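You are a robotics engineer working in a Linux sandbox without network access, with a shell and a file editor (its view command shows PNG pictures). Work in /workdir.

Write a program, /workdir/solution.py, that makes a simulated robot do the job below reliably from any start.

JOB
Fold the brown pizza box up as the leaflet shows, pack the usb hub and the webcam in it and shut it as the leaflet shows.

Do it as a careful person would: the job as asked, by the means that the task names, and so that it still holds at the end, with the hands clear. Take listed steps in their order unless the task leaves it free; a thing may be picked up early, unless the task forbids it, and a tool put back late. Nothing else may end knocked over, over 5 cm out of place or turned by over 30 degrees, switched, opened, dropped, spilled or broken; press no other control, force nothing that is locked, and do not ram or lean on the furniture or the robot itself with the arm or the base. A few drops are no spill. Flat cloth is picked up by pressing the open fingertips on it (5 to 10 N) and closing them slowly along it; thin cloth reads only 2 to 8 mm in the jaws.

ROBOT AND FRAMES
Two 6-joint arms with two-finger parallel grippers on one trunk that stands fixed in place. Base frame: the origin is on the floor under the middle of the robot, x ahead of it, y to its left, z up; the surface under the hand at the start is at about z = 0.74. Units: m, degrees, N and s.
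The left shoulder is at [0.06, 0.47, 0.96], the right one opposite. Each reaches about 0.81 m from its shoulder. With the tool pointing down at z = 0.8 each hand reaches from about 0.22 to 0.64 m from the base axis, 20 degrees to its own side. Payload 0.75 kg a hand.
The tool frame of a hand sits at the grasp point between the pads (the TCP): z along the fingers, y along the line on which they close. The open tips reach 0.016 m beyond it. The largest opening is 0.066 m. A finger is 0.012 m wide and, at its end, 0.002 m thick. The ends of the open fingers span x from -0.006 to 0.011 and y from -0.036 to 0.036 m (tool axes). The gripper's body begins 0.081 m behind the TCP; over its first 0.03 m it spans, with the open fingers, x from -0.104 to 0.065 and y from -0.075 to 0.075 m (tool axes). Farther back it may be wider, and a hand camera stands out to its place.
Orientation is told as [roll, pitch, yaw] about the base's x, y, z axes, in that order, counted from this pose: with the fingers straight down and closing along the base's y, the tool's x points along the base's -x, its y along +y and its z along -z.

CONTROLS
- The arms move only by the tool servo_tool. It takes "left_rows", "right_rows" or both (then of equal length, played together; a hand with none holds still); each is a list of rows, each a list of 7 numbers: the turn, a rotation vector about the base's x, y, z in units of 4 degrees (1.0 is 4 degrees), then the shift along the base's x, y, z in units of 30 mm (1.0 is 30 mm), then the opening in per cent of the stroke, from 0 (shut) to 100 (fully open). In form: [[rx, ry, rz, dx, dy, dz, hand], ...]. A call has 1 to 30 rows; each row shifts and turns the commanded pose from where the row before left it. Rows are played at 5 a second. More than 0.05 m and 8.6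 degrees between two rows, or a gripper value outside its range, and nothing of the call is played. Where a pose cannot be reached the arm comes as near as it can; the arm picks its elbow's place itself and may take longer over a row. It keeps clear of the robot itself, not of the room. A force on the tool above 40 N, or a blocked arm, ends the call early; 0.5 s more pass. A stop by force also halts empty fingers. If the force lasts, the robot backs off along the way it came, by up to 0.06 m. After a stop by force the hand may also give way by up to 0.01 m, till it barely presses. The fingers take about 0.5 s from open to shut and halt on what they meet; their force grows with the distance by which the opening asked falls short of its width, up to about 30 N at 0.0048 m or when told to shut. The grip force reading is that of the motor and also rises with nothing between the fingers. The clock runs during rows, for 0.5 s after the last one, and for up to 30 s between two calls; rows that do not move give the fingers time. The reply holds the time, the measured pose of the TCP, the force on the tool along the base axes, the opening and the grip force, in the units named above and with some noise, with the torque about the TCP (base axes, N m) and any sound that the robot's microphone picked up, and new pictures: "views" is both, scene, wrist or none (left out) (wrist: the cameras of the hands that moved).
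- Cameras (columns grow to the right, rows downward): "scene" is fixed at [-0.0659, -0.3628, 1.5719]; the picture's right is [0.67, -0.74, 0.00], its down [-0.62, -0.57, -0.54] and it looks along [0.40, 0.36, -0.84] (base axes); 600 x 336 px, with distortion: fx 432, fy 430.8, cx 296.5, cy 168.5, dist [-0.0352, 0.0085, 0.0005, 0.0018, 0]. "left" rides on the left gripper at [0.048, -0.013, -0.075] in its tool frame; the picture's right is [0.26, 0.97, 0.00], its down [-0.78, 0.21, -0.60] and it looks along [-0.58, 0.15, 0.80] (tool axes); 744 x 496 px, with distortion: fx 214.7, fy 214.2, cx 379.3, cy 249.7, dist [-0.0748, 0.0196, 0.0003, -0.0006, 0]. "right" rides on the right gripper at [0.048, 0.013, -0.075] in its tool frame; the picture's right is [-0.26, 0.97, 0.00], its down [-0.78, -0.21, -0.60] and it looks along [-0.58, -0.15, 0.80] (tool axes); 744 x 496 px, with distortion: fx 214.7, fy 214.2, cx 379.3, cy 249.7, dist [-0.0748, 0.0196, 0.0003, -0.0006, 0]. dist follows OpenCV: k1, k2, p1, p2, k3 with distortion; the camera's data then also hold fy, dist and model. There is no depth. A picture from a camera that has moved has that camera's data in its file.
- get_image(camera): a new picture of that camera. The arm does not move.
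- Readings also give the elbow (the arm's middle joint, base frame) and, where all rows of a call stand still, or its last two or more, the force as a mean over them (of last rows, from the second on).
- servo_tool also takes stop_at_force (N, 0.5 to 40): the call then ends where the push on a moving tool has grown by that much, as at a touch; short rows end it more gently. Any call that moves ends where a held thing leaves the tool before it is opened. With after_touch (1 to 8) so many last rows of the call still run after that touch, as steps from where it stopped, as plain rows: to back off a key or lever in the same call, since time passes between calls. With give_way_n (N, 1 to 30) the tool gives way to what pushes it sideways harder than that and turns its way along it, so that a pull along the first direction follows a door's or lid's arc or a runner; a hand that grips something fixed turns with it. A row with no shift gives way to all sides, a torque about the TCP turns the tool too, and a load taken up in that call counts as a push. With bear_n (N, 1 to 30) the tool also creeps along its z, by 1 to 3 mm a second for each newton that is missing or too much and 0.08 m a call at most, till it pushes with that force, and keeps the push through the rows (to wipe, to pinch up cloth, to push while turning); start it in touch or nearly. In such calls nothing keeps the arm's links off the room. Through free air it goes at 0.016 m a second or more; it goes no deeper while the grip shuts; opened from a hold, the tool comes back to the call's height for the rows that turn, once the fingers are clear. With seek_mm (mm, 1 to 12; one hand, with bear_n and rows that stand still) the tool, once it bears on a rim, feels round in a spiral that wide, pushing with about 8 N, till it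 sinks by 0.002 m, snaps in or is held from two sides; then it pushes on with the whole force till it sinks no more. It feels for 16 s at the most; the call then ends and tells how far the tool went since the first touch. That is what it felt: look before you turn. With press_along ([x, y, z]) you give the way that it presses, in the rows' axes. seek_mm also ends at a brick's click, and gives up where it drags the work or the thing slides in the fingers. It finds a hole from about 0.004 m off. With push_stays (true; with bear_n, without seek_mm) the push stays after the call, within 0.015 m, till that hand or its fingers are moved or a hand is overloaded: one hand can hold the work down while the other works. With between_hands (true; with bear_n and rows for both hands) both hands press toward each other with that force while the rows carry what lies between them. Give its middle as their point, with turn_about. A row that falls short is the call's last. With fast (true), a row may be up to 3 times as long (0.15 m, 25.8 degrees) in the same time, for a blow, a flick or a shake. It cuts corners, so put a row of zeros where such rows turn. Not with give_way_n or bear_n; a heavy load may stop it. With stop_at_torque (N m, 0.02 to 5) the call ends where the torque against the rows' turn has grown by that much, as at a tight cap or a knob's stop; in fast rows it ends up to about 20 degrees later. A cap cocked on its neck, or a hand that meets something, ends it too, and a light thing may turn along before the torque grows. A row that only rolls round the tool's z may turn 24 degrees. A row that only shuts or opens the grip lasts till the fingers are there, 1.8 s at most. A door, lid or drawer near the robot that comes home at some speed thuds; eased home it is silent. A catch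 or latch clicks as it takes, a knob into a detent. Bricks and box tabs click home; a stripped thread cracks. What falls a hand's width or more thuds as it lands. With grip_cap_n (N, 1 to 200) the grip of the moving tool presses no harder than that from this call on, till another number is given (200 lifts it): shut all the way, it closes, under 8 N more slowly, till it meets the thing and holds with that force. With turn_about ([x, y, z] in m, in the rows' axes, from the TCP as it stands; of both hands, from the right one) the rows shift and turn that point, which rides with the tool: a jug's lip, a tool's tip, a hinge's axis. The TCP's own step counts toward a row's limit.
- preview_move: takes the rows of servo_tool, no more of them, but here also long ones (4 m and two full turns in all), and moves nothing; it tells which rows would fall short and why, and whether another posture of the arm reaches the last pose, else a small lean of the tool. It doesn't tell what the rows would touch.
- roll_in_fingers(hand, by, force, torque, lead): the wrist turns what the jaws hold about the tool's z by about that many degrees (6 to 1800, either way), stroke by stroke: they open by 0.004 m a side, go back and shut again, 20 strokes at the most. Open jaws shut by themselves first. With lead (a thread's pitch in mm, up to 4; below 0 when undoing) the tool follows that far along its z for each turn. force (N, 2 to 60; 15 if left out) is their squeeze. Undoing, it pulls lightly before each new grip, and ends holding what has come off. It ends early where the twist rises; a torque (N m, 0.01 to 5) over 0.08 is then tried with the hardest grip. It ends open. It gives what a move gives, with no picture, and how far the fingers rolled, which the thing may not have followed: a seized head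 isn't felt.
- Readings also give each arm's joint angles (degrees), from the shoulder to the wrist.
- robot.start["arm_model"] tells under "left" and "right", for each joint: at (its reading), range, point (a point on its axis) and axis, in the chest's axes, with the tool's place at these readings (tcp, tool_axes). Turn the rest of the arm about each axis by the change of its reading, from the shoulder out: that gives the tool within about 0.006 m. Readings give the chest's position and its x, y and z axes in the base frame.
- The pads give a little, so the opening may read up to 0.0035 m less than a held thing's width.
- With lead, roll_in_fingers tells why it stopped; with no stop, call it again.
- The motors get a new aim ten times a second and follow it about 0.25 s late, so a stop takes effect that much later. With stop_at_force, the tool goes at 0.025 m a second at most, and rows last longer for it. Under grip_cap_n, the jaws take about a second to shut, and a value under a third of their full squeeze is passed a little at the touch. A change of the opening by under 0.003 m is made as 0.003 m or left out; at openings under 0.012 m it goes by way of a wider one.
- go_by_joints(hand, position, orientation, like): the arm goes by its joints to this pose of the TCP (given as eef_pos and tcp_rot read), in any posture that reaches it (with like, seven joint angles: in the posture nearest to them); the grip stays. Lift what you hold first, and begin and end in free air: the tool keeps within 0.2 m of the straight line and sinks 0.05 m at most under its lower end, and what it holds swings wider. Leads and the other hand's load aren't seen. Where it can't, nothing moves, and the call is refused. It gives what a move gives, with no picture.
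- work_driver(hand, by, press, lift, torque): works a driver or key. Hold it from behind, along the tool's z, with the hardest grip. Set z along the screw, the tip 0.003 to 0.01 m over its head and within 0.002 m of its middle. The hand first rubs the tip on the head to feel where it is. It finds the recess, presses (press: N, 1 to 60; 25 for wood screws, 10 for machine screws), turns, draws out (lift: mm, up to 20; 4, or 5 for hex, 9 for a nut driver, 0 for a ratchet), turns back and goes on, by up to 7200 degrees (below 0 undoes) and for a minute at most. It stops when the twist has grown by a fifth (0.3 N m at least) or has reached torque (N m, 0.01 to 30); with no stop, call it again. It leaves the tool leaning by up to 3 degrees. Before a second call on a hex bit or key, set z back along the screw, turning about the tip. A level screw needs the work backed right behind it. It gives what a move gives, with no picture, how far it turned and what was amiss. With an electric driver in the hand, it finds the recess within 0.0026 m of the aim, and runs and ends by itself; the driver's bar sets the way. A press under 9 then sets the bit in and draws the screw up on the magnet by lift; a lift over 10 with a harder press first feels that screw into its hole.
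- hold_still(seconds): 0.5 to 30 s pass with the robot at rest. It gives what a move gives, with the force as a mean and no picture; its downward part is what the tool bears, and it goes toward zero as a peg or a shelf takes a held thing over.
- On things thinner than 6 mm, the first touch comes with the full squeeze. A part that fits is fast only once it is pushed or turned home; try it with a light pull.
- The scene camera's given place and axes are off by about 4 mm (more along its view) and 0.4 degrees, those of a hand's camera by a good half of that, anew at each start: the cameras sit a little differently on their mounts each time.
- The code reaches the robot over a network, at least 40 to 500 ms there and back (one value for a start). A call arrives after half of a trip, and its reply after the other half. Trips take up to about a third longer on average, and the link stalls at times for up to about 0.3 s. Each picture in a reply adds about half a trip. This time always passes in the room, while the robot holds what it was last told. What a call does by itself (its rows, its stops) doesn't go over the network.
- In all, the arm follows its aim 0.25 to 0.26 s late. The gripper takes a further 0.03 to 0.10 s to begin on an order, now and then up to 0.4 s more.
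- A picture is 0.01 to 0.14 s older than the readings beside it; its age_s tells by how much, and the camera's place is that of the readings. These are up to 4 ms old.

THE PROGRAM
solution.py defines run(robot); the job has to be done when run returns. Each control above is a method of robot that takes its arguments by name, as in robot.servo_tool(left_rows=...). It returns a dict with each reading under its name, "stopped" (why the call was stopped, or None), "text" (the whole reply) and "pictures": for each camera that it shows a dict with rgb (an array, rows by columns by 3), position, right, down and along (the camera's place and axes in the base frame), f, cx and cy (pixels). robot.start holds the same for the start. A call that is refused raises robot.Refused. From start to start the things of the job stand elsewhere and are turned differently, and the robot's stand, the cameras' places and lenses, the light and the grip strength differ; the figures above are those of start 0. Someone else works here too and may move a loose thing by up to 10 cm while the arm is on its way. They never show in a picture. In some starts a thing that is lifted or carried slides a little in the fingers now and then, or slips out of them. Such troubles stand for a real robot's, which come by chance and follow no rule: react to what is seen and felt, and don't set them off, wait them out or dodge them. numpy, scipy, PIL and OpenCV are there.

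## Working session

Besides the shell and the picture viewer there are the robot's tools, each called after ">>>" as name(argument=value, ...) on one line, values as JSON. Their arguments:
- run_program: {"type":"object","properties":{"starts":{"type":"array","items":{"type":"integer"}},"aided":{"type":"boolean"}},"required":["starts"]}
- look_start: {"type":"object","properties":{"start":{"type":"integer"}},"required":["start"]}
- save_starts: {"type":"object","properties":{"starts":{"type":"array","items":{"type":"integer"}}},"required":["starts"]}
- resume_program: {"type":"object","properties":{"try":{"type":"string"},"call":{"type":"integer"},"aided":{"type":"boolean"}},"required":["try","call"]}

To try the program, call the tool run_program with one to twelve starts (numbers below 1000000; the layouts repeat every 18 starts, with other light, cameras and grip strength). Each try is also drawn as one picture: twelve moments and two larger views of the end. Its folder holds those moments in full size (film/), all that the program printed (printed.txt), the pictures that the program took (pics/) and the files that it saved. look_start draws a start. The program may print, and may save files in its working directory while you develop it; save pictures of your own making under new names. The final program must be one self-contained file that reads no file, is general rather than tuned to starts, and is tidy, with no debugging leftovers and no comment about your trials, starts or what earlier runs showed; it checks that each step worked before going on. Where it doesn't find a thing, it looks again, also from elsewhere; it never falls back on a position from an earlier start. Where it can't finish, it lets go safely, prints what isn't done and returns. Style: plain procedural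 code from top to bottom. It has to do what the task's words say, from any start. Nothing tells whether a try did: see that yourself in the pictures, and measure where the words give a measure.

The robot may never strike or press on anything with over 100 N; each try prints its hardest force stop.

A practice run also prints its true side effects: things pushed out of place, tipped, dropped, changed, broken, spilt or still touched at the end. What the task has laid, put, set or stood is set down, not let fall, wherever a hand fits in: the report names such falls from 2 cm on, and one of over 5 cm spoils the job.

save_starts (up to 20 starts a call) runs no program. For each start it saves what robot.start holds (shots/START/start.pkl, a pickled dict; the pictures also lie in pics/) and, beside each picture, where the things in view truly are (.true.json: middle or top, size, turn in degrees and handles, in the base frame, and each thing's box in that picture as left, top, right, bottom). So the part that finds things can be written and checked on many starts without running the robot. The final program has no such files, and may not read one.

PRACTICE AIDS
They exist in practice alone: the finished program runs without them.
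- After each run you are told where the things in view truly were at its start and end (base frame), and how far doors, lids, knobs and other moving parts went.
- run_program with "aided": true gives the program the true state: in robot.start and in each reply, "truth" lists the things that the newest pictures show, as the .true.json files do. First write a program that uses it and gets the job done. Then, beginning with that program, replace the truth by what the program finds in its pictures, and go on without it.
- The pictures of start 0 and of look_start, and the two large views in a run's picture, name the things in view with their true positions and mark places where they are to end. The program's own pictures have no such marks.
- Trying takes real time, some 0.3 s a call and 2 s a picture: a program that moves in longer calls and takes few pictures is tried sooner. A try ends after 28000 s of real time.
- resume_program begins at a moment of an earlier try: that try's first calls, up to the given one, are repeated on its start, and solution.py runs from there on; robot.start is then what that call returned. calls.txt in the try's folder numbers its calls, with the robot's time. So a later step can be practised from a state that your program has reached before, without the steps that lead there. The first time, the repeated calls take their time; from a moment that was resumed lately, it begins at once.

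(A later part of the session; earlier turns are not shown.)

```bash
cd /workdir; ls dev; ls runs | tail -8; wc -l dev/*.py
```

```text
arm.py
brief.sh
build.sh
crop.py
dbg.py
dry.py
fing.py
hand_view.py
lay.py
lib.py
model.py
move.py
old
r.sh
rd.py
reg.py
s2.py
s3.py
s4.py
s5.py
s6.py
see.py
srch.py
steps.py
stiff.py
t10.py
t5.py
t6.py
t8.py
t9.py
tb.py
tile.py
tmp.py
vis.py
056_start12
057_start12
058_start12
059_start12
060_start12
061_start12
062_start12
063_start12
    60 dev/arm.py
    10 dev/crop.py
   115 dev/dbg.py
    77 dev/dry.py
    53 dev/fing.py
    21 dev/hand_view.py
    19 dev/lay.py
    19 dev/lib.py
   129 dev/model.py
   222 dev/move.py
    18 dev/rd.py
    11 dev/reg.py
    42 dev/s2.py
     8 dev/s3.py
     8 dev/s4.py
    11 dev/s5.py
    30 dev/s6.py
   279 dev/see.py
    25 dev/srch.py
   293 dev/steps.py
    12 dev/stiff.py
    23 dev/t10.py
    31 dev/t5.py
    21 dev/t6.py
    23 dev/t8.py
   552 dev/t9.py
    41 dev/tb.py
    13 dev/tile.py
    16 dev/tmp.py
    22 dev/vis.py
  2204 total
```

```bash
cd /workdir/dev; cat t9.py
```

```text
def step(name):
    if name == 'far':
        stand_up('left', 'side+', 85, 20)
    if name == 'near':
        shift_blank(0.387, 0.095, 3)
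        stand_up('left', 'side-', 85, 20)
    if name == 'hold':
        withdraw('right')
        hold_down('left', -15, 55, 42)
        slide('left', (0.355, 0.095, -3))
    if name == 'ears':
        tuck_ear('right', 'fear+'); tuck_ear('right', 'fear-')
    if name in globals():
        globals()[name]()
    if name == 'lift':
        approach('right', straddle('inner', 8.5, -3, 66), 100, views='wrist'); peek('right'); pry('right', 'inner'); peek('right', inner=5)
    if name == 'raise':
        raise_front()
    if name == 'roll':
        roll_front()
    checkpoint(name)

def rest(robot):
    Dbg.quiet = True
    for name in STEPS.split():
        step(name)
STEPS = 'over pack steep p1 p2 p3 lower tuck close'

def spy(hand, hinge):
    if hasattr(Dbg, 'dry'): return
    Robot.link.get_image(camera=hand)
    print('   spy w %.1f gf %.0f Fz %.0f' % (opening(hand), Robot.reply[hand + '_gripper_force'], Robot.reply[hand + '_contact_force'][2]), Dbg.truth.get(hinge))

def far2():
    hold_down('right', -10, -63, -41)
    slide('right', (0.345, 0.095, -3), (3, 0))
    stand_up('side+', 149)

def near2():
    slide('right', (0.39, 0.095, 2), (-3, 0))
    stand_up('side-', 149)

def seat():
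    B = box_axes()
    go('right', [dict(force=B @ (0, -10, 0), rows=3), dict(rows=2)], grip_cap_n=6, views='wrist'); peek('right')
    go('right', [dict(force=B @ (0, -10, -10), rows=3), dict(rows=2)], views='wrist'); peek('right')
    free_wall()

def over():
    park('left')
    withdraw('right', 0.04)
    grab_wall()
    carry((0.35, 0.015, -2))
    free_wall()

def pack():
    for name, X, guess in (('webcam', -27, (0.286, -0.18, 0, -42)), ('usb hub', 27, (0.35, -0.286, 0, -26))):
        def over_item(t):
            along = turn((0, 0, 1), t[3])[:, 0]
            along = along * np.sign(along @ (t[0] - 0.06, t[1] + 0.47, 0))
            return dict(tip=np.array([t[0], t[1], TABLE + 0.004]), axes=axes_of(0.306 * along - (0, 0, 1), -along))
        approach('right', over_item(guess), 100, back=0.09, views='wrist')
        if not hasattr(Dbg, 'dry'):
            guess = Dbg.truth[name]; print(name, guess)
        spot = over_item(guess)
        go('right', [dict(spot, back=0.03)], 0.1); learn_bias('right')
        go('right', [spot, dict(rows=1)], 0.05)
        go('right', [dict(grip=0), dict(rows=3)], grip_cap_n=15)
        print('   held', opening('right'))
        go('right', [dict(shift=(0, 0, 0.02), speed=0.05), dict(shift=(0, 0, 0.07))], 0.1)
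        place = pose(X, -5, 7, (0, -17), (0, 1))
        go('right', [dict(place, swing=True, shift=(0, 0, 0.075)), dict(place, shift=(0, 0, 0.015))], 0.08); learn_bias('right')
        go('right', [place, dict(rows=1)], 0.04)
        go('right', [dict(grip=(opening('right') + 12) / 0.66), dict(rows=2), dict(back=0.085)], 0.08, views='wrist', grip_cap_n=200)
        learn_bias('right'); peek('right')
        if not hasattr(Dbg, 'dry'): print(name, fmt(in_box(np.array(Dbg.truth[name][:3]))), Dbg.truth[name][3:])

def over2():
    grab_wall()
    carry((0.34, -0.09, -1))
    free_wall()

def wing1():
    hold_down('right', -22, 173, -26, -1, back=0.1)
    slide('right', (0.34, -0.09, -1), (3, 0))
    stand_up('wing+', 153)

def wing2():
    withdraw('right', 0.03)
    park('left')
    hold_down('right', 22, 173, -26, -1, back=0.03)
    slide('right', (0.372, -0.09, 0), (-3, 0))
    stand_up('wing-', 153)

def flap():
    park('left')
    withdraw('right', 0.03)
    hold_down('right', 0, 160, -26, -1, back=0.03)
    slide('right', (0.372, -0.09, 0), (0, 3))
    stand_up('flap', 165)

def lid_end(back, lid):
    b, c = np.radians([back, back + lid])
    u = np.array([math.cos(c), math.sin(c)])
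    return np.array([81.5, 1.5]) + 51.1 * np.array([math.cos(b), math.sin(b)]) + 153.6 * u, u, np.array([-u[1], u[0]])

def lid_station(back, lid, push=1.0, inset=22, along=0, **more):
    end, u, n = lid_end(back, lid)
    lean = float(np.interp(back + lid, (40, 100, 180), (55, 42, 38)))
    w = math.radians(max(back + lid, 110 - lean))
    side = np.array([-math.cos(math.radians(lean)), math.sin(math.radians(lean))])
    tip = end - 1.5 * n - inset * np.array([math.cos(w), math.sin(w)]) - 4.5 * side * np.clip(3 * side @ n, -1, 1)
    tip[1] = max(tip[1], 7)
    return pose(0, *tip, (0, lean), (0, -1), grip=75, force=(0, *(push * n + along * u)), **more)

def press_top(lean):
    def spot():
        return pose(0, -76, 55, (0, -lean), (0, 1))
    approach('right', spot(), 90, back=0.04, views='wrist')
    peek('right')
    go('right', [dict(spot(), back=0.008, speed=0.1), spot(), dict(force=(0, 0, -14), rows=4)], 0.04, views='wrist'); peek('right')

def wing_grip(back, **more):
    end, u, n = lid_end(back, 0)
    return pose(-75.5, *(end - 88 * u + 24 * n - (0, 5)), (0, -0.25 * back), (0, 1), **more)

def lift1():
    approach('left', wing_grip(0), 40, back=0.045, views='wrist'); peek('left')
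    go('left', [wing_grip(0), dict(grip=0), dict(rows=2)], 0.06, grip_cap_n=5)
    go('left', [wing_grip(b, force=(0, math.cos(b / 57), 1 + math.sin(b / 57))) for b in range(2, 58, 3)] + [dict(rows=5)], 0.06, views='wrist'); peek('left', back=50)
    go('left', [wing_grip(b, force=NO_FORCE) for b in range(54, 29, -3)] + [dict(grip=40, rows=2), dict(back=0.05)], 0.08, views='wrist', grip_cap_n=200); learn_bias('left'); peek('left', back=20)
    if fold('back') < 6: raise Trouble('not lifted')
    go('left', [dict(shift=(0, 0.04, 0.05))], 0.1)
    approach('left', lid_station(fold('back') - 3, 0, 0, shift=box_axes() @ (0, 0.03, 0)), 75, back=0.06, views='wrist'); peek('left')

def flap118():
    hinge, most = 'flap', 116
    go('left', [panel_station(hinge, a, 12, (0, 2.5)) for a in range(75, most + 1, 6)] + [dict(rows=2)], 0.05); spy('left', hinge)
    go('left', [panel_station(hinge, a, 12) for a in range(most - 5, 40, -10)] + [dict(back=0.05)], 0.06, views='wrist')
    learn_bias('left'); peek('left', flap=62)
    park('left')
    go('right', [dict(force=NO_FORCE, rows=2), dict(shift=(0, 0, 0.1))], 0.1)
    press_top(40)

def lift2():
    b = fold('back')
    go('left', [lid_station(b - 3, 0, 0, shift=box_axes() @ (0, 0.02, 0)), lid_station(b - 3, 0, 0)] + [lid_station(a, 0) for a in np.arange(b, 60, 4)], 0.06, views='wrist'); peek('left', back=60)
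    go('left', [lid_station(a, 0) for a in np.arange(62, 91, 4)] + [lid_station(90, a) for a in range(4, 21, 4)], 0.06, views='wrist'); peek('left', back=90, lid=20)
    go('left', [lid_station(90, a, 0.5, np.interp(a, (24, 50), (22, 40))) for a in range(24, 53, 4)], 0.05, views='wrist'); peek('left', lid=56)


def lift2():
    b = fold('back')
    go('left', [lid_station(b - 3, 0, 0, shift=box_axes() @ (0, 0.02, 0)), lid_station(b - 3, 0, 0)] + [lid_station(a, 0) for a in np.arange(b, 91, 4)] + [lid_station(90, 9), dict(rows=15)], 0.06, views='wrist'); peek('left', back=90, lid=9)
    go('left', [lid_station(a, 0, 0) for a in np.arange(85, 30, -6)] + [dict(back=0.04)], 0.08, views='wrist'); learn_bias('left'); peek('left', back=42, lid=0)

def corner_station(back, lid, down=0, forward=0, **more):
    """The left hand astride the lid's crease: one fingertip on the lid and, from about 65 degrees on, the other behind the back wall."""
    end, u, n = lid_end(back, lid)
    slope = math.radians(max(back + lid, 60))
    front = end - np.interp(back + lid, (94, 110), (20, 96)) * np.array([math.cos(slope), math.sin(slope)]) - 2.5 * n
    span = np.array([83.5, 40]) - front
    gap, lean = min(66, np.linalg.norm(span)), np.interp(back + lid, (45, 110, 140), (55, 45, 38))
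    lean = min(lean, math.degrees(math.atan2(-span[1], span[0]))) if lid > 45 else lean
    return pose(0, *front, (0, lean), (1, 0), (0, -1), gap, grip=gap / 0.66, force=(0, *(down * n - (forward, 0))), **more)

def tuck_station(lid, flap, push, radius=31, **more):
    end, u, n = lid_end(90, lid)
    a = math.radians(90 + lid + flap)
    along, inward = np.array([math.cos(a), math.sin(a)]), np.array([-math.sin(a), math.cos(a)])
    return pose(0, *(end + radius * along - 3 * inward), (0, -50), (0, 1), grip=75, force=(0, *(push * u * -1)), **more)

def lower():
    b = fold('back')
    start = corner_station(b - 8, 0)
    approach('left', start, 100, back=0.05, views='wrist'); peek('left')
    go('left', [start] + [corner_station(a, 0, 1) for a in np.arange(b, 90, 6)] + [corner_station(90, a, 1.5) for a in range(0, 63, 4)] + [dict(rows=2)], 0.05, views='wrist'); peek('left', back=90, lid=60)
    withdraw('right', 0.05, views='wrist'); peek('right')

def tuck():
    lid, flap = fold('lid'), fold('flap')
    go('right', [tuck_station(lid, flap, 0, back=0.04), tuck_station(lid, flap, 0, back=0.012)], 0.06, views='wrist'); learn_bias('right'); peek('right')
    checkpoint('tuck0')
    lid, flap = fold('lid'), fold('flap')
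    go('right', [tuck_station(lid, flap, 0)], 0.04)
    shares = np.linspace(0, 1, 12)
    lids, flaps = lid + (71 - lid) * shares, flap + (106 - flap) * shares
    go_both([corner_station(90, 60, 1, 3.5 * t) for t in shares] + [dict()] * 2, [tuck_station(l, f, 3.5 * t) for l, f, t in zip(lids, flaps, shares)] + [dict()] * 2, views='wrist'); peek('left', 'right', lid=71, flap=106)
    push = 3.5
    for _ in range(3):
        lack = (fingertip('left', box_axes()[:, 1]) - tip_now('right')[0]) @ box_axes()[:, 1] * 1000 - 153
        print('   lack %.1f' % lack)
        if lack < 2: break
        push += lack / 6
        go_both([corner_station(90, 60, 1, push)] * 4, [tuck_station(71, 106, push)] * 4, views='wrist'); peek('left', 'right')
    go_both([corner_station(90, 60 + 17 * t, 1 + t, push) for t in shares] + [dict()] * 2, [tuck_station(71 + 6.5 * t, 106 - 6 * t, push) for t in shares] + [dict()] * 2, views='wrist'); peek('left', 'right', lid=77, flap=100)
    go_both([corner_station(90, 77 + 5 * t, 2 + 10 * t, push) for t in shares] + [dict()] * 2, [dict()], views='wrist'); peek('left', 'right', lid=80, flap=96)
    go_both([corner_station(90, 82, 12 - 8 * t, push * (1 - t)) for t in shares[::2]], [dict(force=NO_FORCE, rows=4), dict(shift=box_axes() @ (0, -0.03, 0.01), rows=3)], views='wrist'); learn_bias('right'); peek('right')

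def close():
    if fold('flap') < 80: raise Trouble('flap is out')
    go('left', [corner_station(90, a, 8) for a in range(83, 93, 2)] + [dict(rows=5)], 0.04, views='wrist'); peek('left', 'right', lid=92, flap=88)
    checkpoint('down')
    go('left', [dict(force=NO_FORCE, rows=2), dict(shift=(0, 0.004, 0.03), grip=100), dict(shift=(0, 0.03, 0.08)), dict(rows=3)], 0.04, views='wrist'); peek('left', 'right')
    Robot.reply = Robot.link.hold_still(seconds=20); peek('right')

def flap_edge(back, lid, flap):
    end, _, _ = lid_end(back, lid)
    a = math.radians(back + lid + flap)
    return end + 42.3 * np.array([math.cos(a), math.sin(a)]) + 1.5 * np.array([math.sin(a), -math.cos(a)])

def pry_flap():
    approach('left', straddle('flap', 8.5, -3, 66), 100, views='wrist'); peek('left')
    for _ in range(5):
        pry('left', 'flap'); peek('left', flap=7)
        if fold('flap') > 4: break

def raise_lid():
    curl = fold('flap')
    slack = (flap_edge(0, 0, curl)[1] - 2.5) / math.cos(math.radians(35))
    def station(back, away=0):
        lid, ramp = min(9, back), math.radians(max(55, back + min(9, back) + curl))
        tip = flap_edge(back, lid, curl) - np.interp(back, (15, 60), (slack, 22)) * np.array([math.cos(ramp), math.sin(ramp)])
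        return pose(0, *(tip + (away - 2, 0)), (0, 30), (1, 0), (0, 1), 46, grip=46 / 0.66)
    approach('left', station(0, 12), 70, back=0.03)
    go('left', [station(0, 12), station(0)] + [station(b) for b in (1, 2, 4, 7, 10, 14)], 0.05, views='wrist'); peek('left', back=14, lid=8)
    go('left', [station(b) for b in range(18, 93, 5)] + [dict(rows=10)], 0.1, views='wrist'); peek('left', back=90, lid=9)
    go('left', [station(b) for b in range(80, 25, -7)] + [dict(shift=box_axes() @ (0, 0.03, -0.005)), dict(back=0.04)], 0.1, views='wrist'); learn_bias('left'); peek('left', back=40, lid=0)

def on_lid(x, y, height):
    """A point given by its place on the flat lid and its height over the lid's mid-plane, and the lid's axes in the base frame."""
    R, p = (a[NAMES.index('lid')] for a in frames_now())
    return p + R @ (x, y, height) / 1000, R

def crease_axes(hinge):
    """A crease's point for the fingers; the ways out along the flat panel, up from the lid, and along the crease toward the hand."""
    s = 1 if '+' in hinge else -1
    point, R = on_lid(10, 286.2, 0) if hinge == 'flap' else on_lid(77 * s, 250, 0)
    return (point, R[:, 1], R[:, 2], -R[:, 0]) if hinge == 'flap' else (point, s * R[:, 0], R[:, 2], R[:, 1])

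def pinch_station(hinge, angle, **more):
    point, out, up, along = crease_axes(hinge)
    a, tilt = math.radians(angle), math.radians(60 if hinge == 'flap' else 28)
    panel = math.cos(a) * out + math.sin(a) * up
    side = math.sin(tilt) * along - math.cos(tilt) * panel
    return dict(tip=point + (0.02 if hinge == 'flap' else 0.028) * panel, axes=axes_of(-math.cos(tilt) * along - math.sin(tilt) * panel, side), **more)

def squeeze_station(hinge, angle, wider=0, **more):
    point, out, up, along = crease_axes(hinge)
    half, tilt = math.radians(90 - angle / 2), math.radians(22)
    middle = math.sin(half) * up - math.cos(half) * out
    gap = min(66, 62 * math.sin(half) + 3 / math.cos(half) + wider)
    return dict(tip=point + (0.031 * math.cos(half) - 0.0045) * middle, axes=axes_of(math.sin(tilt) * middle - math.cos(tilt) * along, middle), grip=gap / 0.66, **more)

def pinch_over(hinge, most):
    """Pinches a panel of the raised lid and turns it about its crease."""
    approach('left', pinch_station(hinge, fold(hinge)), 70, back=0.055, views='wrist'); peek('left')
    rest = fold(hinge)
    go('left', [pinch_station(hinge, rest, back=0.035)], 0.08); learn_bias('left')
    go('left', [pinch_station(hinge, rest), dict(grip=0, rows=1), dict(rows=1)], 0.06, views='wrist'); peek('left')
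    go('left', [pinch_station(hinge, a) for a in np.arange(rest + 6, most + 1, 6)] + [dict(rows=5)], 0.2, views='wrist'); peek('left', **{hinge: most})
    go('left', [pinch_station(hinge, a) for a in np.arange(most - 6, 0.6 * (most - 12), -6)] + [dict(grip=50, rows=2), dict(back=0.055, speed=0.08)], 0.2, views='wrist')
    learn_bias('left'); peek('left', **{hinge: 0.6 * (most - 12)})

def squeeze(hinge, most):
    rest = fold(hinge)
    approach('left', squeeze_station(hinge, rest), 100, back=0.05, views='wrist'); peek('left')
    go('left', [squeeze_station(hinge, rest, 12, speed=0.06)] + [squeeze_station(hinge, a) for a in np.linspace(rest, most, 16)] + [dict(rows=2)], 0.2, views='wrist'); peek('left', **{hinge: most})
    Robot.reply = Robot.link.hold_still(seconds=10)
    go('left', [squeeze_station(hinge, a, 0.2 * (most - a)) for a in np.linspace(most, 85, 8)] + [dict(back=0.055, speed=0.08)], 0.2, views='wrist')
< truncated lines 272-315 >
...k=0.05)], 0.12, views='wrist'); learn_bias('left'); peek('left', back=46, lid=28)

def pinch_station(hinge, angle, **more):
    point, out, up, along = crease_axes(hinge)
    a, tilt = math.radians(angle), math.radians(20)
    panel = math.cos(a) * out + math.sin(a) * up
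    return dict(tip=point + 0.03 * panel, axes=axes_of(-math.cos(tilt) * along - math.sin(tilt) * panel, -panel), **more)

def squeeze_station(hinge, angle, wider=0, short=0, **more):
    point, out, up, along = crease_axes(hinge)
    half, tilt = math.radians(90 - angle / 2), math.radians(22)
    middle = math.sin(half) * up - math.cos(half) * out
    gap = min(66, 62 * math.sin(half) + 3 / math.cos(half) + wider)
    return dict(tip=point + (0.031 * math.cos(half) - 0.0045 - short) * middle, axes=axes_of(math.sin(tilt) * middle - math.cos(tilt) * along, -middle), grip=gap / 0.66, **more)

def pinch_over(hinge, most):
    """Pinches a panel of the raised lid and turns it about its crease."""
    approach('left', pinch_station(hinge, fold(hinge)), 70, back=0.055, views='wrist'); peek('left')
    rest = fold(hinge)
    go('left', [pinch_station(hinge, rest, back=0.035)], 0.08); learn_bias('left')
    arc = [pinch_station(hinge, a) for a in np.arange(rest + 6, most + 1, 6)]
    home = [pinch_station(hinge, a) for a in np.arange(most - 6, 0.6 * (most - 12), -6)]
    go('left', [pinch_station(hinge, rest), dict(grip=0, rows=1), dict(rows=1)], 0.06, views='wrist'); peek('left')
    go('left', arc[:10], 0.2, views='wrist'); peek('left')
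    go('left', arc[10:] + [dict(rows=5)], 0.2, views='wrist'); peek('left', **{hinge: most})
    Robot.reply = Robot.link.hold_still(seconds=10)
    go('left', home + [dict(grip=40, rows=2), dict(back=0.085, speed=0.08)], 0.2, views='wrist')
    learn_bias('left'); peek('left', **{hinge: 0.647 * (most - 12)})

def squeeze(hinge, most):
    rest = fold(hinge)
    approach('left', squeeze_station(hinge, rest, short=0.015), 100, back=0.085, views='wrist'); peek('left')
    go('left', [squeeze_station(hinge, rest, 12, 0.015)], 0.08); learn_bias('left')
    arc = [squeeze_station(hinge, a) for a in np.linspace(rest, most, 16)]
    home = [squeeze_station(hinge, a, 0.2 * (most - a)) for a in np.linspace(most, 85, 8)] + [squeeze_station(hinge, 85, 20, 0.015)]
    go('left', [squeeze_station(hinge, rest, 12, speed=0.05)] + arc[:7], 0.2, views='wrist'); peek('left')
    go('left', arc[7:] + [dict(rows=2)], 0.2, views='wrist'); peek('left', **{hinge: most})
    Robot.reply = Robot.link.hold_still(seconds=10)
    go('left', home + [dict(back=0.085, speed=0.08)], 0.2, views='wrist')
    learn_bias('left'); peek('left', **{hinge: 0.647 * (most - 12)})

def tip_lid(most):
    """Pushes the lid from behind till the back wall stands and the lid's crease is bent by this angle."""
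    def start():
        return corner_station(fold('back') - 8, fold('lid'))
    approach('left', start(), 100, back=0.05, views='wrist'); peek('left')
    back, lid = fold('back'), fold('lid')
    path = [corner_station(b, lid + 10 * (b - back) / (90 - back), 1) for b in np.arange(back, 90, 6)]
    go('left', [start()] + path + [corner_station(90, a, 1.5) for a in np.arange(most, lid + 8, -4)[::-1]] + [dict(rows=2)], 0.05, views='wrist'); peek('left', back=90, lid=most)

def steep():
    press_top(40)
    tip_lid(58)
    Robot.reply = Robot.link.hold_still(seconds=5)
    go('left', [corner_station(90 - 52 * t, 58 - 34 * t) for t in np.linspace(0.1, 1, 10)] + [dict(back=0.05)], 0.12, views='wrist'); learn_bias('left'); peek('left', back=46, lid=28)

def unpinch(hinge='wing+', most=124):
    Robot.reply = Robot.link.hold_still(seconds=10)
    home = [pinch_station(hinge, a) for a in np.arange(most - 6, 0.6 * (most - 12), -6)]
    go('left', home + [dict(grip=40, rows=2), dict(back=0.09, speed=0.08)], 0.2, views='wrist')
    learn_bias('left'); peek('left', **{hinge: 0.647 * (most - 12)})

def squeeze(hinge, most):
    rest, out = fold(hinge), crease_axes(hinge)[1]
    go('left', [dict(shift=0.03 * out), squeeze_station(hinge, rest, 20, 0.035, back=0.015, shift=0.015 * out), squeeze_station(hinge, rest, 20, 0.025)], 0.15, views='wrist')
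    learn_bias('left'); peek('left')
    arc = [squeeze_station(hinge, a) for a in np.linspace(rest, most, 16)]
    home = [squeeze_station(hinge, a, 0.2 * (most - a)) for a in np.linspace(most, 85, 8)] + [squeeze_station(hinge, 85, 20, 0.035, speed=0.08)]
    go('left', [squeeze_station(hinge, rest, 12, speed=0.05)] + arc[:7], 0.2, views='wrist'); peek('left')
    go('left', arc[7:] + [dict(rows=2)], 0.2, views='wrist'); peek('left', **{hinge: most})
    Robot.reply = Robot.link.hold_still(seconds=10)
    go('left', home, 0.2, views='wrist')
    learn_bias('left'); peek('left', **{hinge: 0.647 * (most - 12)})

def free():
    withdraw('right', 0.04)
    park('left')

def p1(): pinch_over('wing+', 125)
def pinch_over(hinge, most):
    """Pinches a panel of the raised lid and turns it about its crease."""
    approach('left', pinch_station(hinge, fold(hinge)), 70, back=0.1, views='wrist'); peek('left')
    rest = fold(hinge)
    go('left', [pinch_station(hinge, rest, back=0.035)], 0.08); learn_bias('left')
    arc = [pinch_station(hinge, a) for a in np.arange(rest + 6, most + 1, 6)]
    go('left', [pinch_station(hinge, rest), dict(grip=0, rows=1), dict(rows=1)], 0.06, views='wrist'); peek('left')
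    go('left', arc + [dict(rows=5)], 0.2, views='wrist'); peek('left', **{hinge: most})
    unpinch(hinge, most)
def p2(): go('left', [dict(back=0.12)], 0.1); pinch_over('wing-', 125)

def lift_off(): go('left', [dict(back=0.05)], 0.08)

def squeeze(hinge, most):
    rest, along = fold(hinge), crease_axes(hinge)[3]
    approach('left', squeeze_station(hinge, rest, 20, 0.022, shift=0.095 * along), 100, back=0, views='wrist'); peek('left')
    go('left', [squeeze_station(hinge, rest, 20, 0.022)], 0.1); learn_bias('left')
    arc = [squeeze_station(hinge, a) for a in np.linspace(rest, most, 16)]
    home = [squeeze_station(hinge, a, 0.2 * (most - a)) for a in np.linspace(most, 85, 8)] + [squeeze_station(hinge, 85, 20, 0.022, speed=0.08)]
    go('left', [squeeze_station(hinge, rest, 12, speed=0.05)] + arc[:7], 0.2, views='wrist'); peek('left')
    go('left', arc[7:] + [dict(rows=2)], 0.2, views='wrist'); peek('left', **{hinge: most})
    Robot.reply = Robot.link.hold_still(seconds=10)
    go('left', home, 0.2, views='wrist')
    peek('left', **{hinge: 0.647 * (most - 12)})
    go('left', [dict(shift=0.095 * along)], 0.1); learn_bias('left')
def p2(): pinch_over('wing-', 125)

def squeeze_station(hinge, angle, wider=0, short=0, **more):
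    point, out, up, along = crease_axes(hinge)
    half, tilt = math.radians(90 - angle / 2), math.radians(22)
    middle = math.sin(half) * up - math.cos(half) * out
    gap = min(66, 70 * math.sin(half) + 3 / math.cos(half) + wider)
    return dict(tip=point + (0.035 * math.cos(half) - 0.0045 - short) * middle, axes=axes_of(math.sin(tilt) * middle - math.cos(tilt) * along, -middle), grip=gap / 0.66, **more)

def sq():
    hinge, most = 'wing+', 170
    rest, along = fold(hinge), crease_axes(hinge)[3]
    go('left', [squeeze_station(hinge, rest, 20, 0.022)], 0.1); learn_bias('left')
    arc = [squeeze_station(hinge, a) for a in np.linspace(rest, most, 10)]
    home = [squeeze_station(hinge, a, 0.2 * (most - a)) for a in np.linspace(most, 85, 8)] + [squeeze_station(hinge, 85, 20, 0.022, speed=0.08)]
    go('left', [squeeze_station(hinge, rest, 12, speed=0.05)], 0.2, views='wrist'); peek('left')
    go('left', arc + [dict(rows=2)], 0.3, views='wrist'); peek('left', **{hinge: most})
    Robot.reply = Robot.link.hold_still(seconds=3)
    go('left', home, 0.2, views='wrist')
    peek('left', **{hinge: 0.647 * (most - 12)})
    go('left', [dict(shift=0.095 * along)], 0.1); learn_bias('left')

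def squeeze_station(hinge, angle, wider=0, short=0, **more):
    point, out, up, along = crease_axes(hinge)
    half, tilt = math.radians(90 - angle / 2), math.radians(40)
    middle = math.sin(half) * up - math.cos(half) * out
    gap = min(66, 62 * math.sin(half) + 3 / math.cos(half) + wider)
    return dict(tip=point + (0.031 * math.cos(half) - 0.0037 - short) * middle, axes=axes_of(math.sin(tilt) * middle - math.cos(tilt) * along, -middle), grip=gap / 0.66, **more)

def sq():
    hinge, most = 'wing+', 165
    rest, along = fold(hinge), crease_axes(hinge)[3]
    print('right', Robot.reply['right_contact_force'], fmt(in_box(tip_now('right')[0])))
    go('left', [squeeze_station(hinge, rest, 20, 0.022, shift=0.03 * along), squeeze_station(hinge, rest, 20, 0.022)], 0.1); learn_bias('left')
    arc = [squeeze_station(hinge, a) for a in np.linspace(rest, most, 18)]
    home = [squeeze_station(hinge, a, 0.2 * (most - a)) for a in np.linspace(most, 85, 8)] + [squeeze_station(hinge, 85, 20, 0.022, speed=0.08)]
    go('left', [squeeze_station(hinge, rest, 12, speed=0.05)], 0.2, views='wrist'); peek('left')
    for k in range(0, 18, 3):
        go('left', arc[k:k + 3], 0.3, views='wrist'); print('plan %.0f gap %.0f' % (np.linspace(rest, most, 18)[k + 2], opening('left'))); peek('left')
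    Robot.reply = Robot.link.hold_still(seconds=3)
    go('left', home, 0.2, views='wrist')
    peek('left', **{hinge: 0.647 * (most - 12)})

def pinch_station(hinge, angle, **more):
    s = 1 if '+' in hinge else -1
    point, R = on_lid(77 * s, 253, 0)
    a, tilt = math.radians(angle), math.radians(22)
    panel = math.cos(a) * s * R[:, 0] + math.sin(a) * R[:, 2]
    return dict(tip=point + 0.035 * panel, axes=axes_of(-math.cos(tilt) * R[:, 1] - math.sin(tilt) * panel, -panel), **more)

def pm():
    hinge, most = 'wing+', 156
    approach('left', pinch_station(hinge, fold(hinge)), 70, back=0.06, views='wrist'); peek('left')
    go('left', [pinch_station(hinge, 0, back=0.03)], 0.08); learn_bias('left')
    arc = [pinch_station(hinge, a) for a in np.arange(6, most + 1, 6)]
    home = [pinch_station(hinge, a) for a in np.arange(most - 6, 89, -6)]
    go('left', [pinch_station(hinge, 0), dict(grip=0, rows=1), dict(rows=1)], 0.06, views='wrist'); peek('left')
    go('left', arc[:-4], 0.2, views='wrist'); print('plan 132', opening('left')); peek('left')
    for k in range(-4, 0):
        go('left', [arc[k], dict(rows=2)], 0.2, views='wrist'); print('plan', most + 6 + 6 * k, opening('left'), fmt(in_box(tip_now('left')[0]) - in_box(aimed_tip('left')[0]))); peek('left')
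    Robot.reply = Robot.link.hold_still(seconds=30); peek('left')
    go('left', home + [dict(grip=40, rows=2), dict(back=0.05, speed=0.08)], 0.2, views='wrist')
    learn_bias('left'); peek('left', **{hinge: 90})

def over():
    grab_wall()
    carry((0.355, 0.045, 0))
    free_wall()

def pinch_station(hinge, angle, **more):
    """The jaws across a wing or the flap of the raised lid; as the flap folds, the lid leans back."""
    a = math.radians(angle)
    lean = 0.1 * angle if hinge == 'flap' else 0
    R, p = (frame[NAMES.index('lid')] for frame in frames_now(back=fold('back') - lean, lid=fold('lid') - lean))
    if hinge == 'flap':
        point, out, along, radius, tilt = (10, 286.2, 0), R[:, 1], -R[:, 0], 0.022, math.radians(65)
    else:
        s = 1 if '+' in hinge else -1
        point, out, along, radius, tilt = (77 * s, 252, 0), s * R[:, 0], R[:, 1], 0.034, math.radians(22)
    panel = math.cos(a) * out + math.sin(a) * R[:, 2]
    axes = axes_of(-math.cos(tilt) * along - math.sin(tilt) * panel, panel if hinge == 'flap' else -panel)
    return dict(tip=p + R @ point / 1000 + radius * panel, axes=axes, **more)

def pinch_over(hinge, most, seconds):
    """Pinches a panel of the raised lid and turns it about its crease."""
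    approach('left', pinch_station(hinge, fold(hinge)), 70, back=0.06, views='wrist'); peek('left')
    rest, end = fold(hinge), 0.62 * (most - 15)
    go('left', [pinch_station(hinge, rest, back=0.03)], 0.08); learn_bias('left')
    arc = [pinch_station(hinge, a) for a in np.arange(most, rest + 3, -6)[::-1]]
    home = [pinch_station(hinge, a) for a in np.linspace(most, end, 10)]
    go('left', [pinch_station(hinge, rest), dict(grip=0, rows=1), dict(rows=1)], 0.06); print('   pinch', opening('left'))
    go('left', arc + [dict(rows=3)], 0.2, views='wrist'); peek('left', **{hinge: most})
    Robot.reply = Robot.link.hold_still(seconds=seconds)
    go('left', home + [dict(grip=40, rows=2), dict(back=0.05, speed=0.08)], 0.2, views='wrist')
    learn_bias('left'); peek('left', **{hinge: end}, **(dict(back=40, lid=22) if hinge == 'flap' else {}))

def over_lid():
    R, p = (frame[NAMES.index('lid')] for frame in frames_now())
    go('left', [dict(shift=(0.35 - (aimed_tip('left')[0] - p) @ R[:, 1]) * R[:, 1])], 0.12)

def p1(): pinch_over('wing+', 158, 15); over_lid()
def p2(): 
    R, p = (frame[NAMES.index('lid')] for frame in frames_now())
    go('left', [dict(pinch_station('wing-', 60), tip=p + R @ (-0.07, 0.335, 0.06), swing=True)])
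    pinch_over('wing-', 158, 15); over_lid()
def p3(): pinch_over('flap', 118, 0.5); go('left', [dict(shift=(0, 0, 0.08))], 0.12)

def blade_station(lid, flap, push, **more):
    """The right hand's shut fingertips on the outer face of the flap."""
    end, u, n = lid_end(90, lid)
    a = math.radians(90 + lid + flap)
    along, inward = np.array([math.cos(a), math.sin(a)]), np.array([-math.sin(a), math.cos(a)])
    return pose(0, *(end + 23 * along - 2 * inward), (0, -48), (1, 0), grip=0, force=(0, *(push * inward)), **more)

def lower():
    go('left', [dict(corner_station(fold('back') - 8, fold('lid'), back=0.06, shift=(0, 0, 0.12)), swing=True, grip=100)])
    tip_lid(62)
    withdraw('right', 0.06)
    approach('right', blade_station(62, fold('flap'), 0), 0, back=0.045, views='wrist'); peek('right')

def tuck():
    lid, flap = fold('lid'), fold('flap')
    go('right', [blade_station(lid, flap, 0, back=0.012)], 0.06); learn_bias('right')
    shares = np.linspace(0, 1, 12)
    def both(lids, flaps, pushes, downs):
        rows = [[np.interp(t, (0, 1), ends) for ends in (lids, flaps, pushes, downs)] for t in shares]
        return [corner_station(90, l + 62 - lid, down, push) for l, f, push, down in rows] + [dict()] * 2, [blade_station(l, f, push) for l, f, push, down in rows] + [dict()] * 2
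    plans = [both((lid, 68), (flap, 105), (0, 4.5), (1.5, 2.5)), both((68, 80), (105, 100), (4.5, 4.5), (2.5, 4))]
    off = ([corner_station(90, 82, 4, push) for push in (3.5, 2.5, 1.5, 0.5)], [dict(force=NO_FORCE, rows=2), dict(shift=box_axes() @ (0, -0.01, 0.002), rows=2), dict(shift=box_axes() @ (0, -0.03, 0.02), rows=3)])
    go('right', [blade_station(lid, flap, 0)], 0.04)
    for plan in plans:
        go_both(*plan, views='wrist'); peek('right', lid=80, flap=100)
        print('   span %.1f' % ((fingertip('left', box_axes()[:, 1]) - tip_now('right')[0]) @ box_axes()[:, 1] * 1000), fmt(in_box(tip_now('right')[0])))
    go_both(*off, views='wrist'); learn_bias('right'); peek('right')
```

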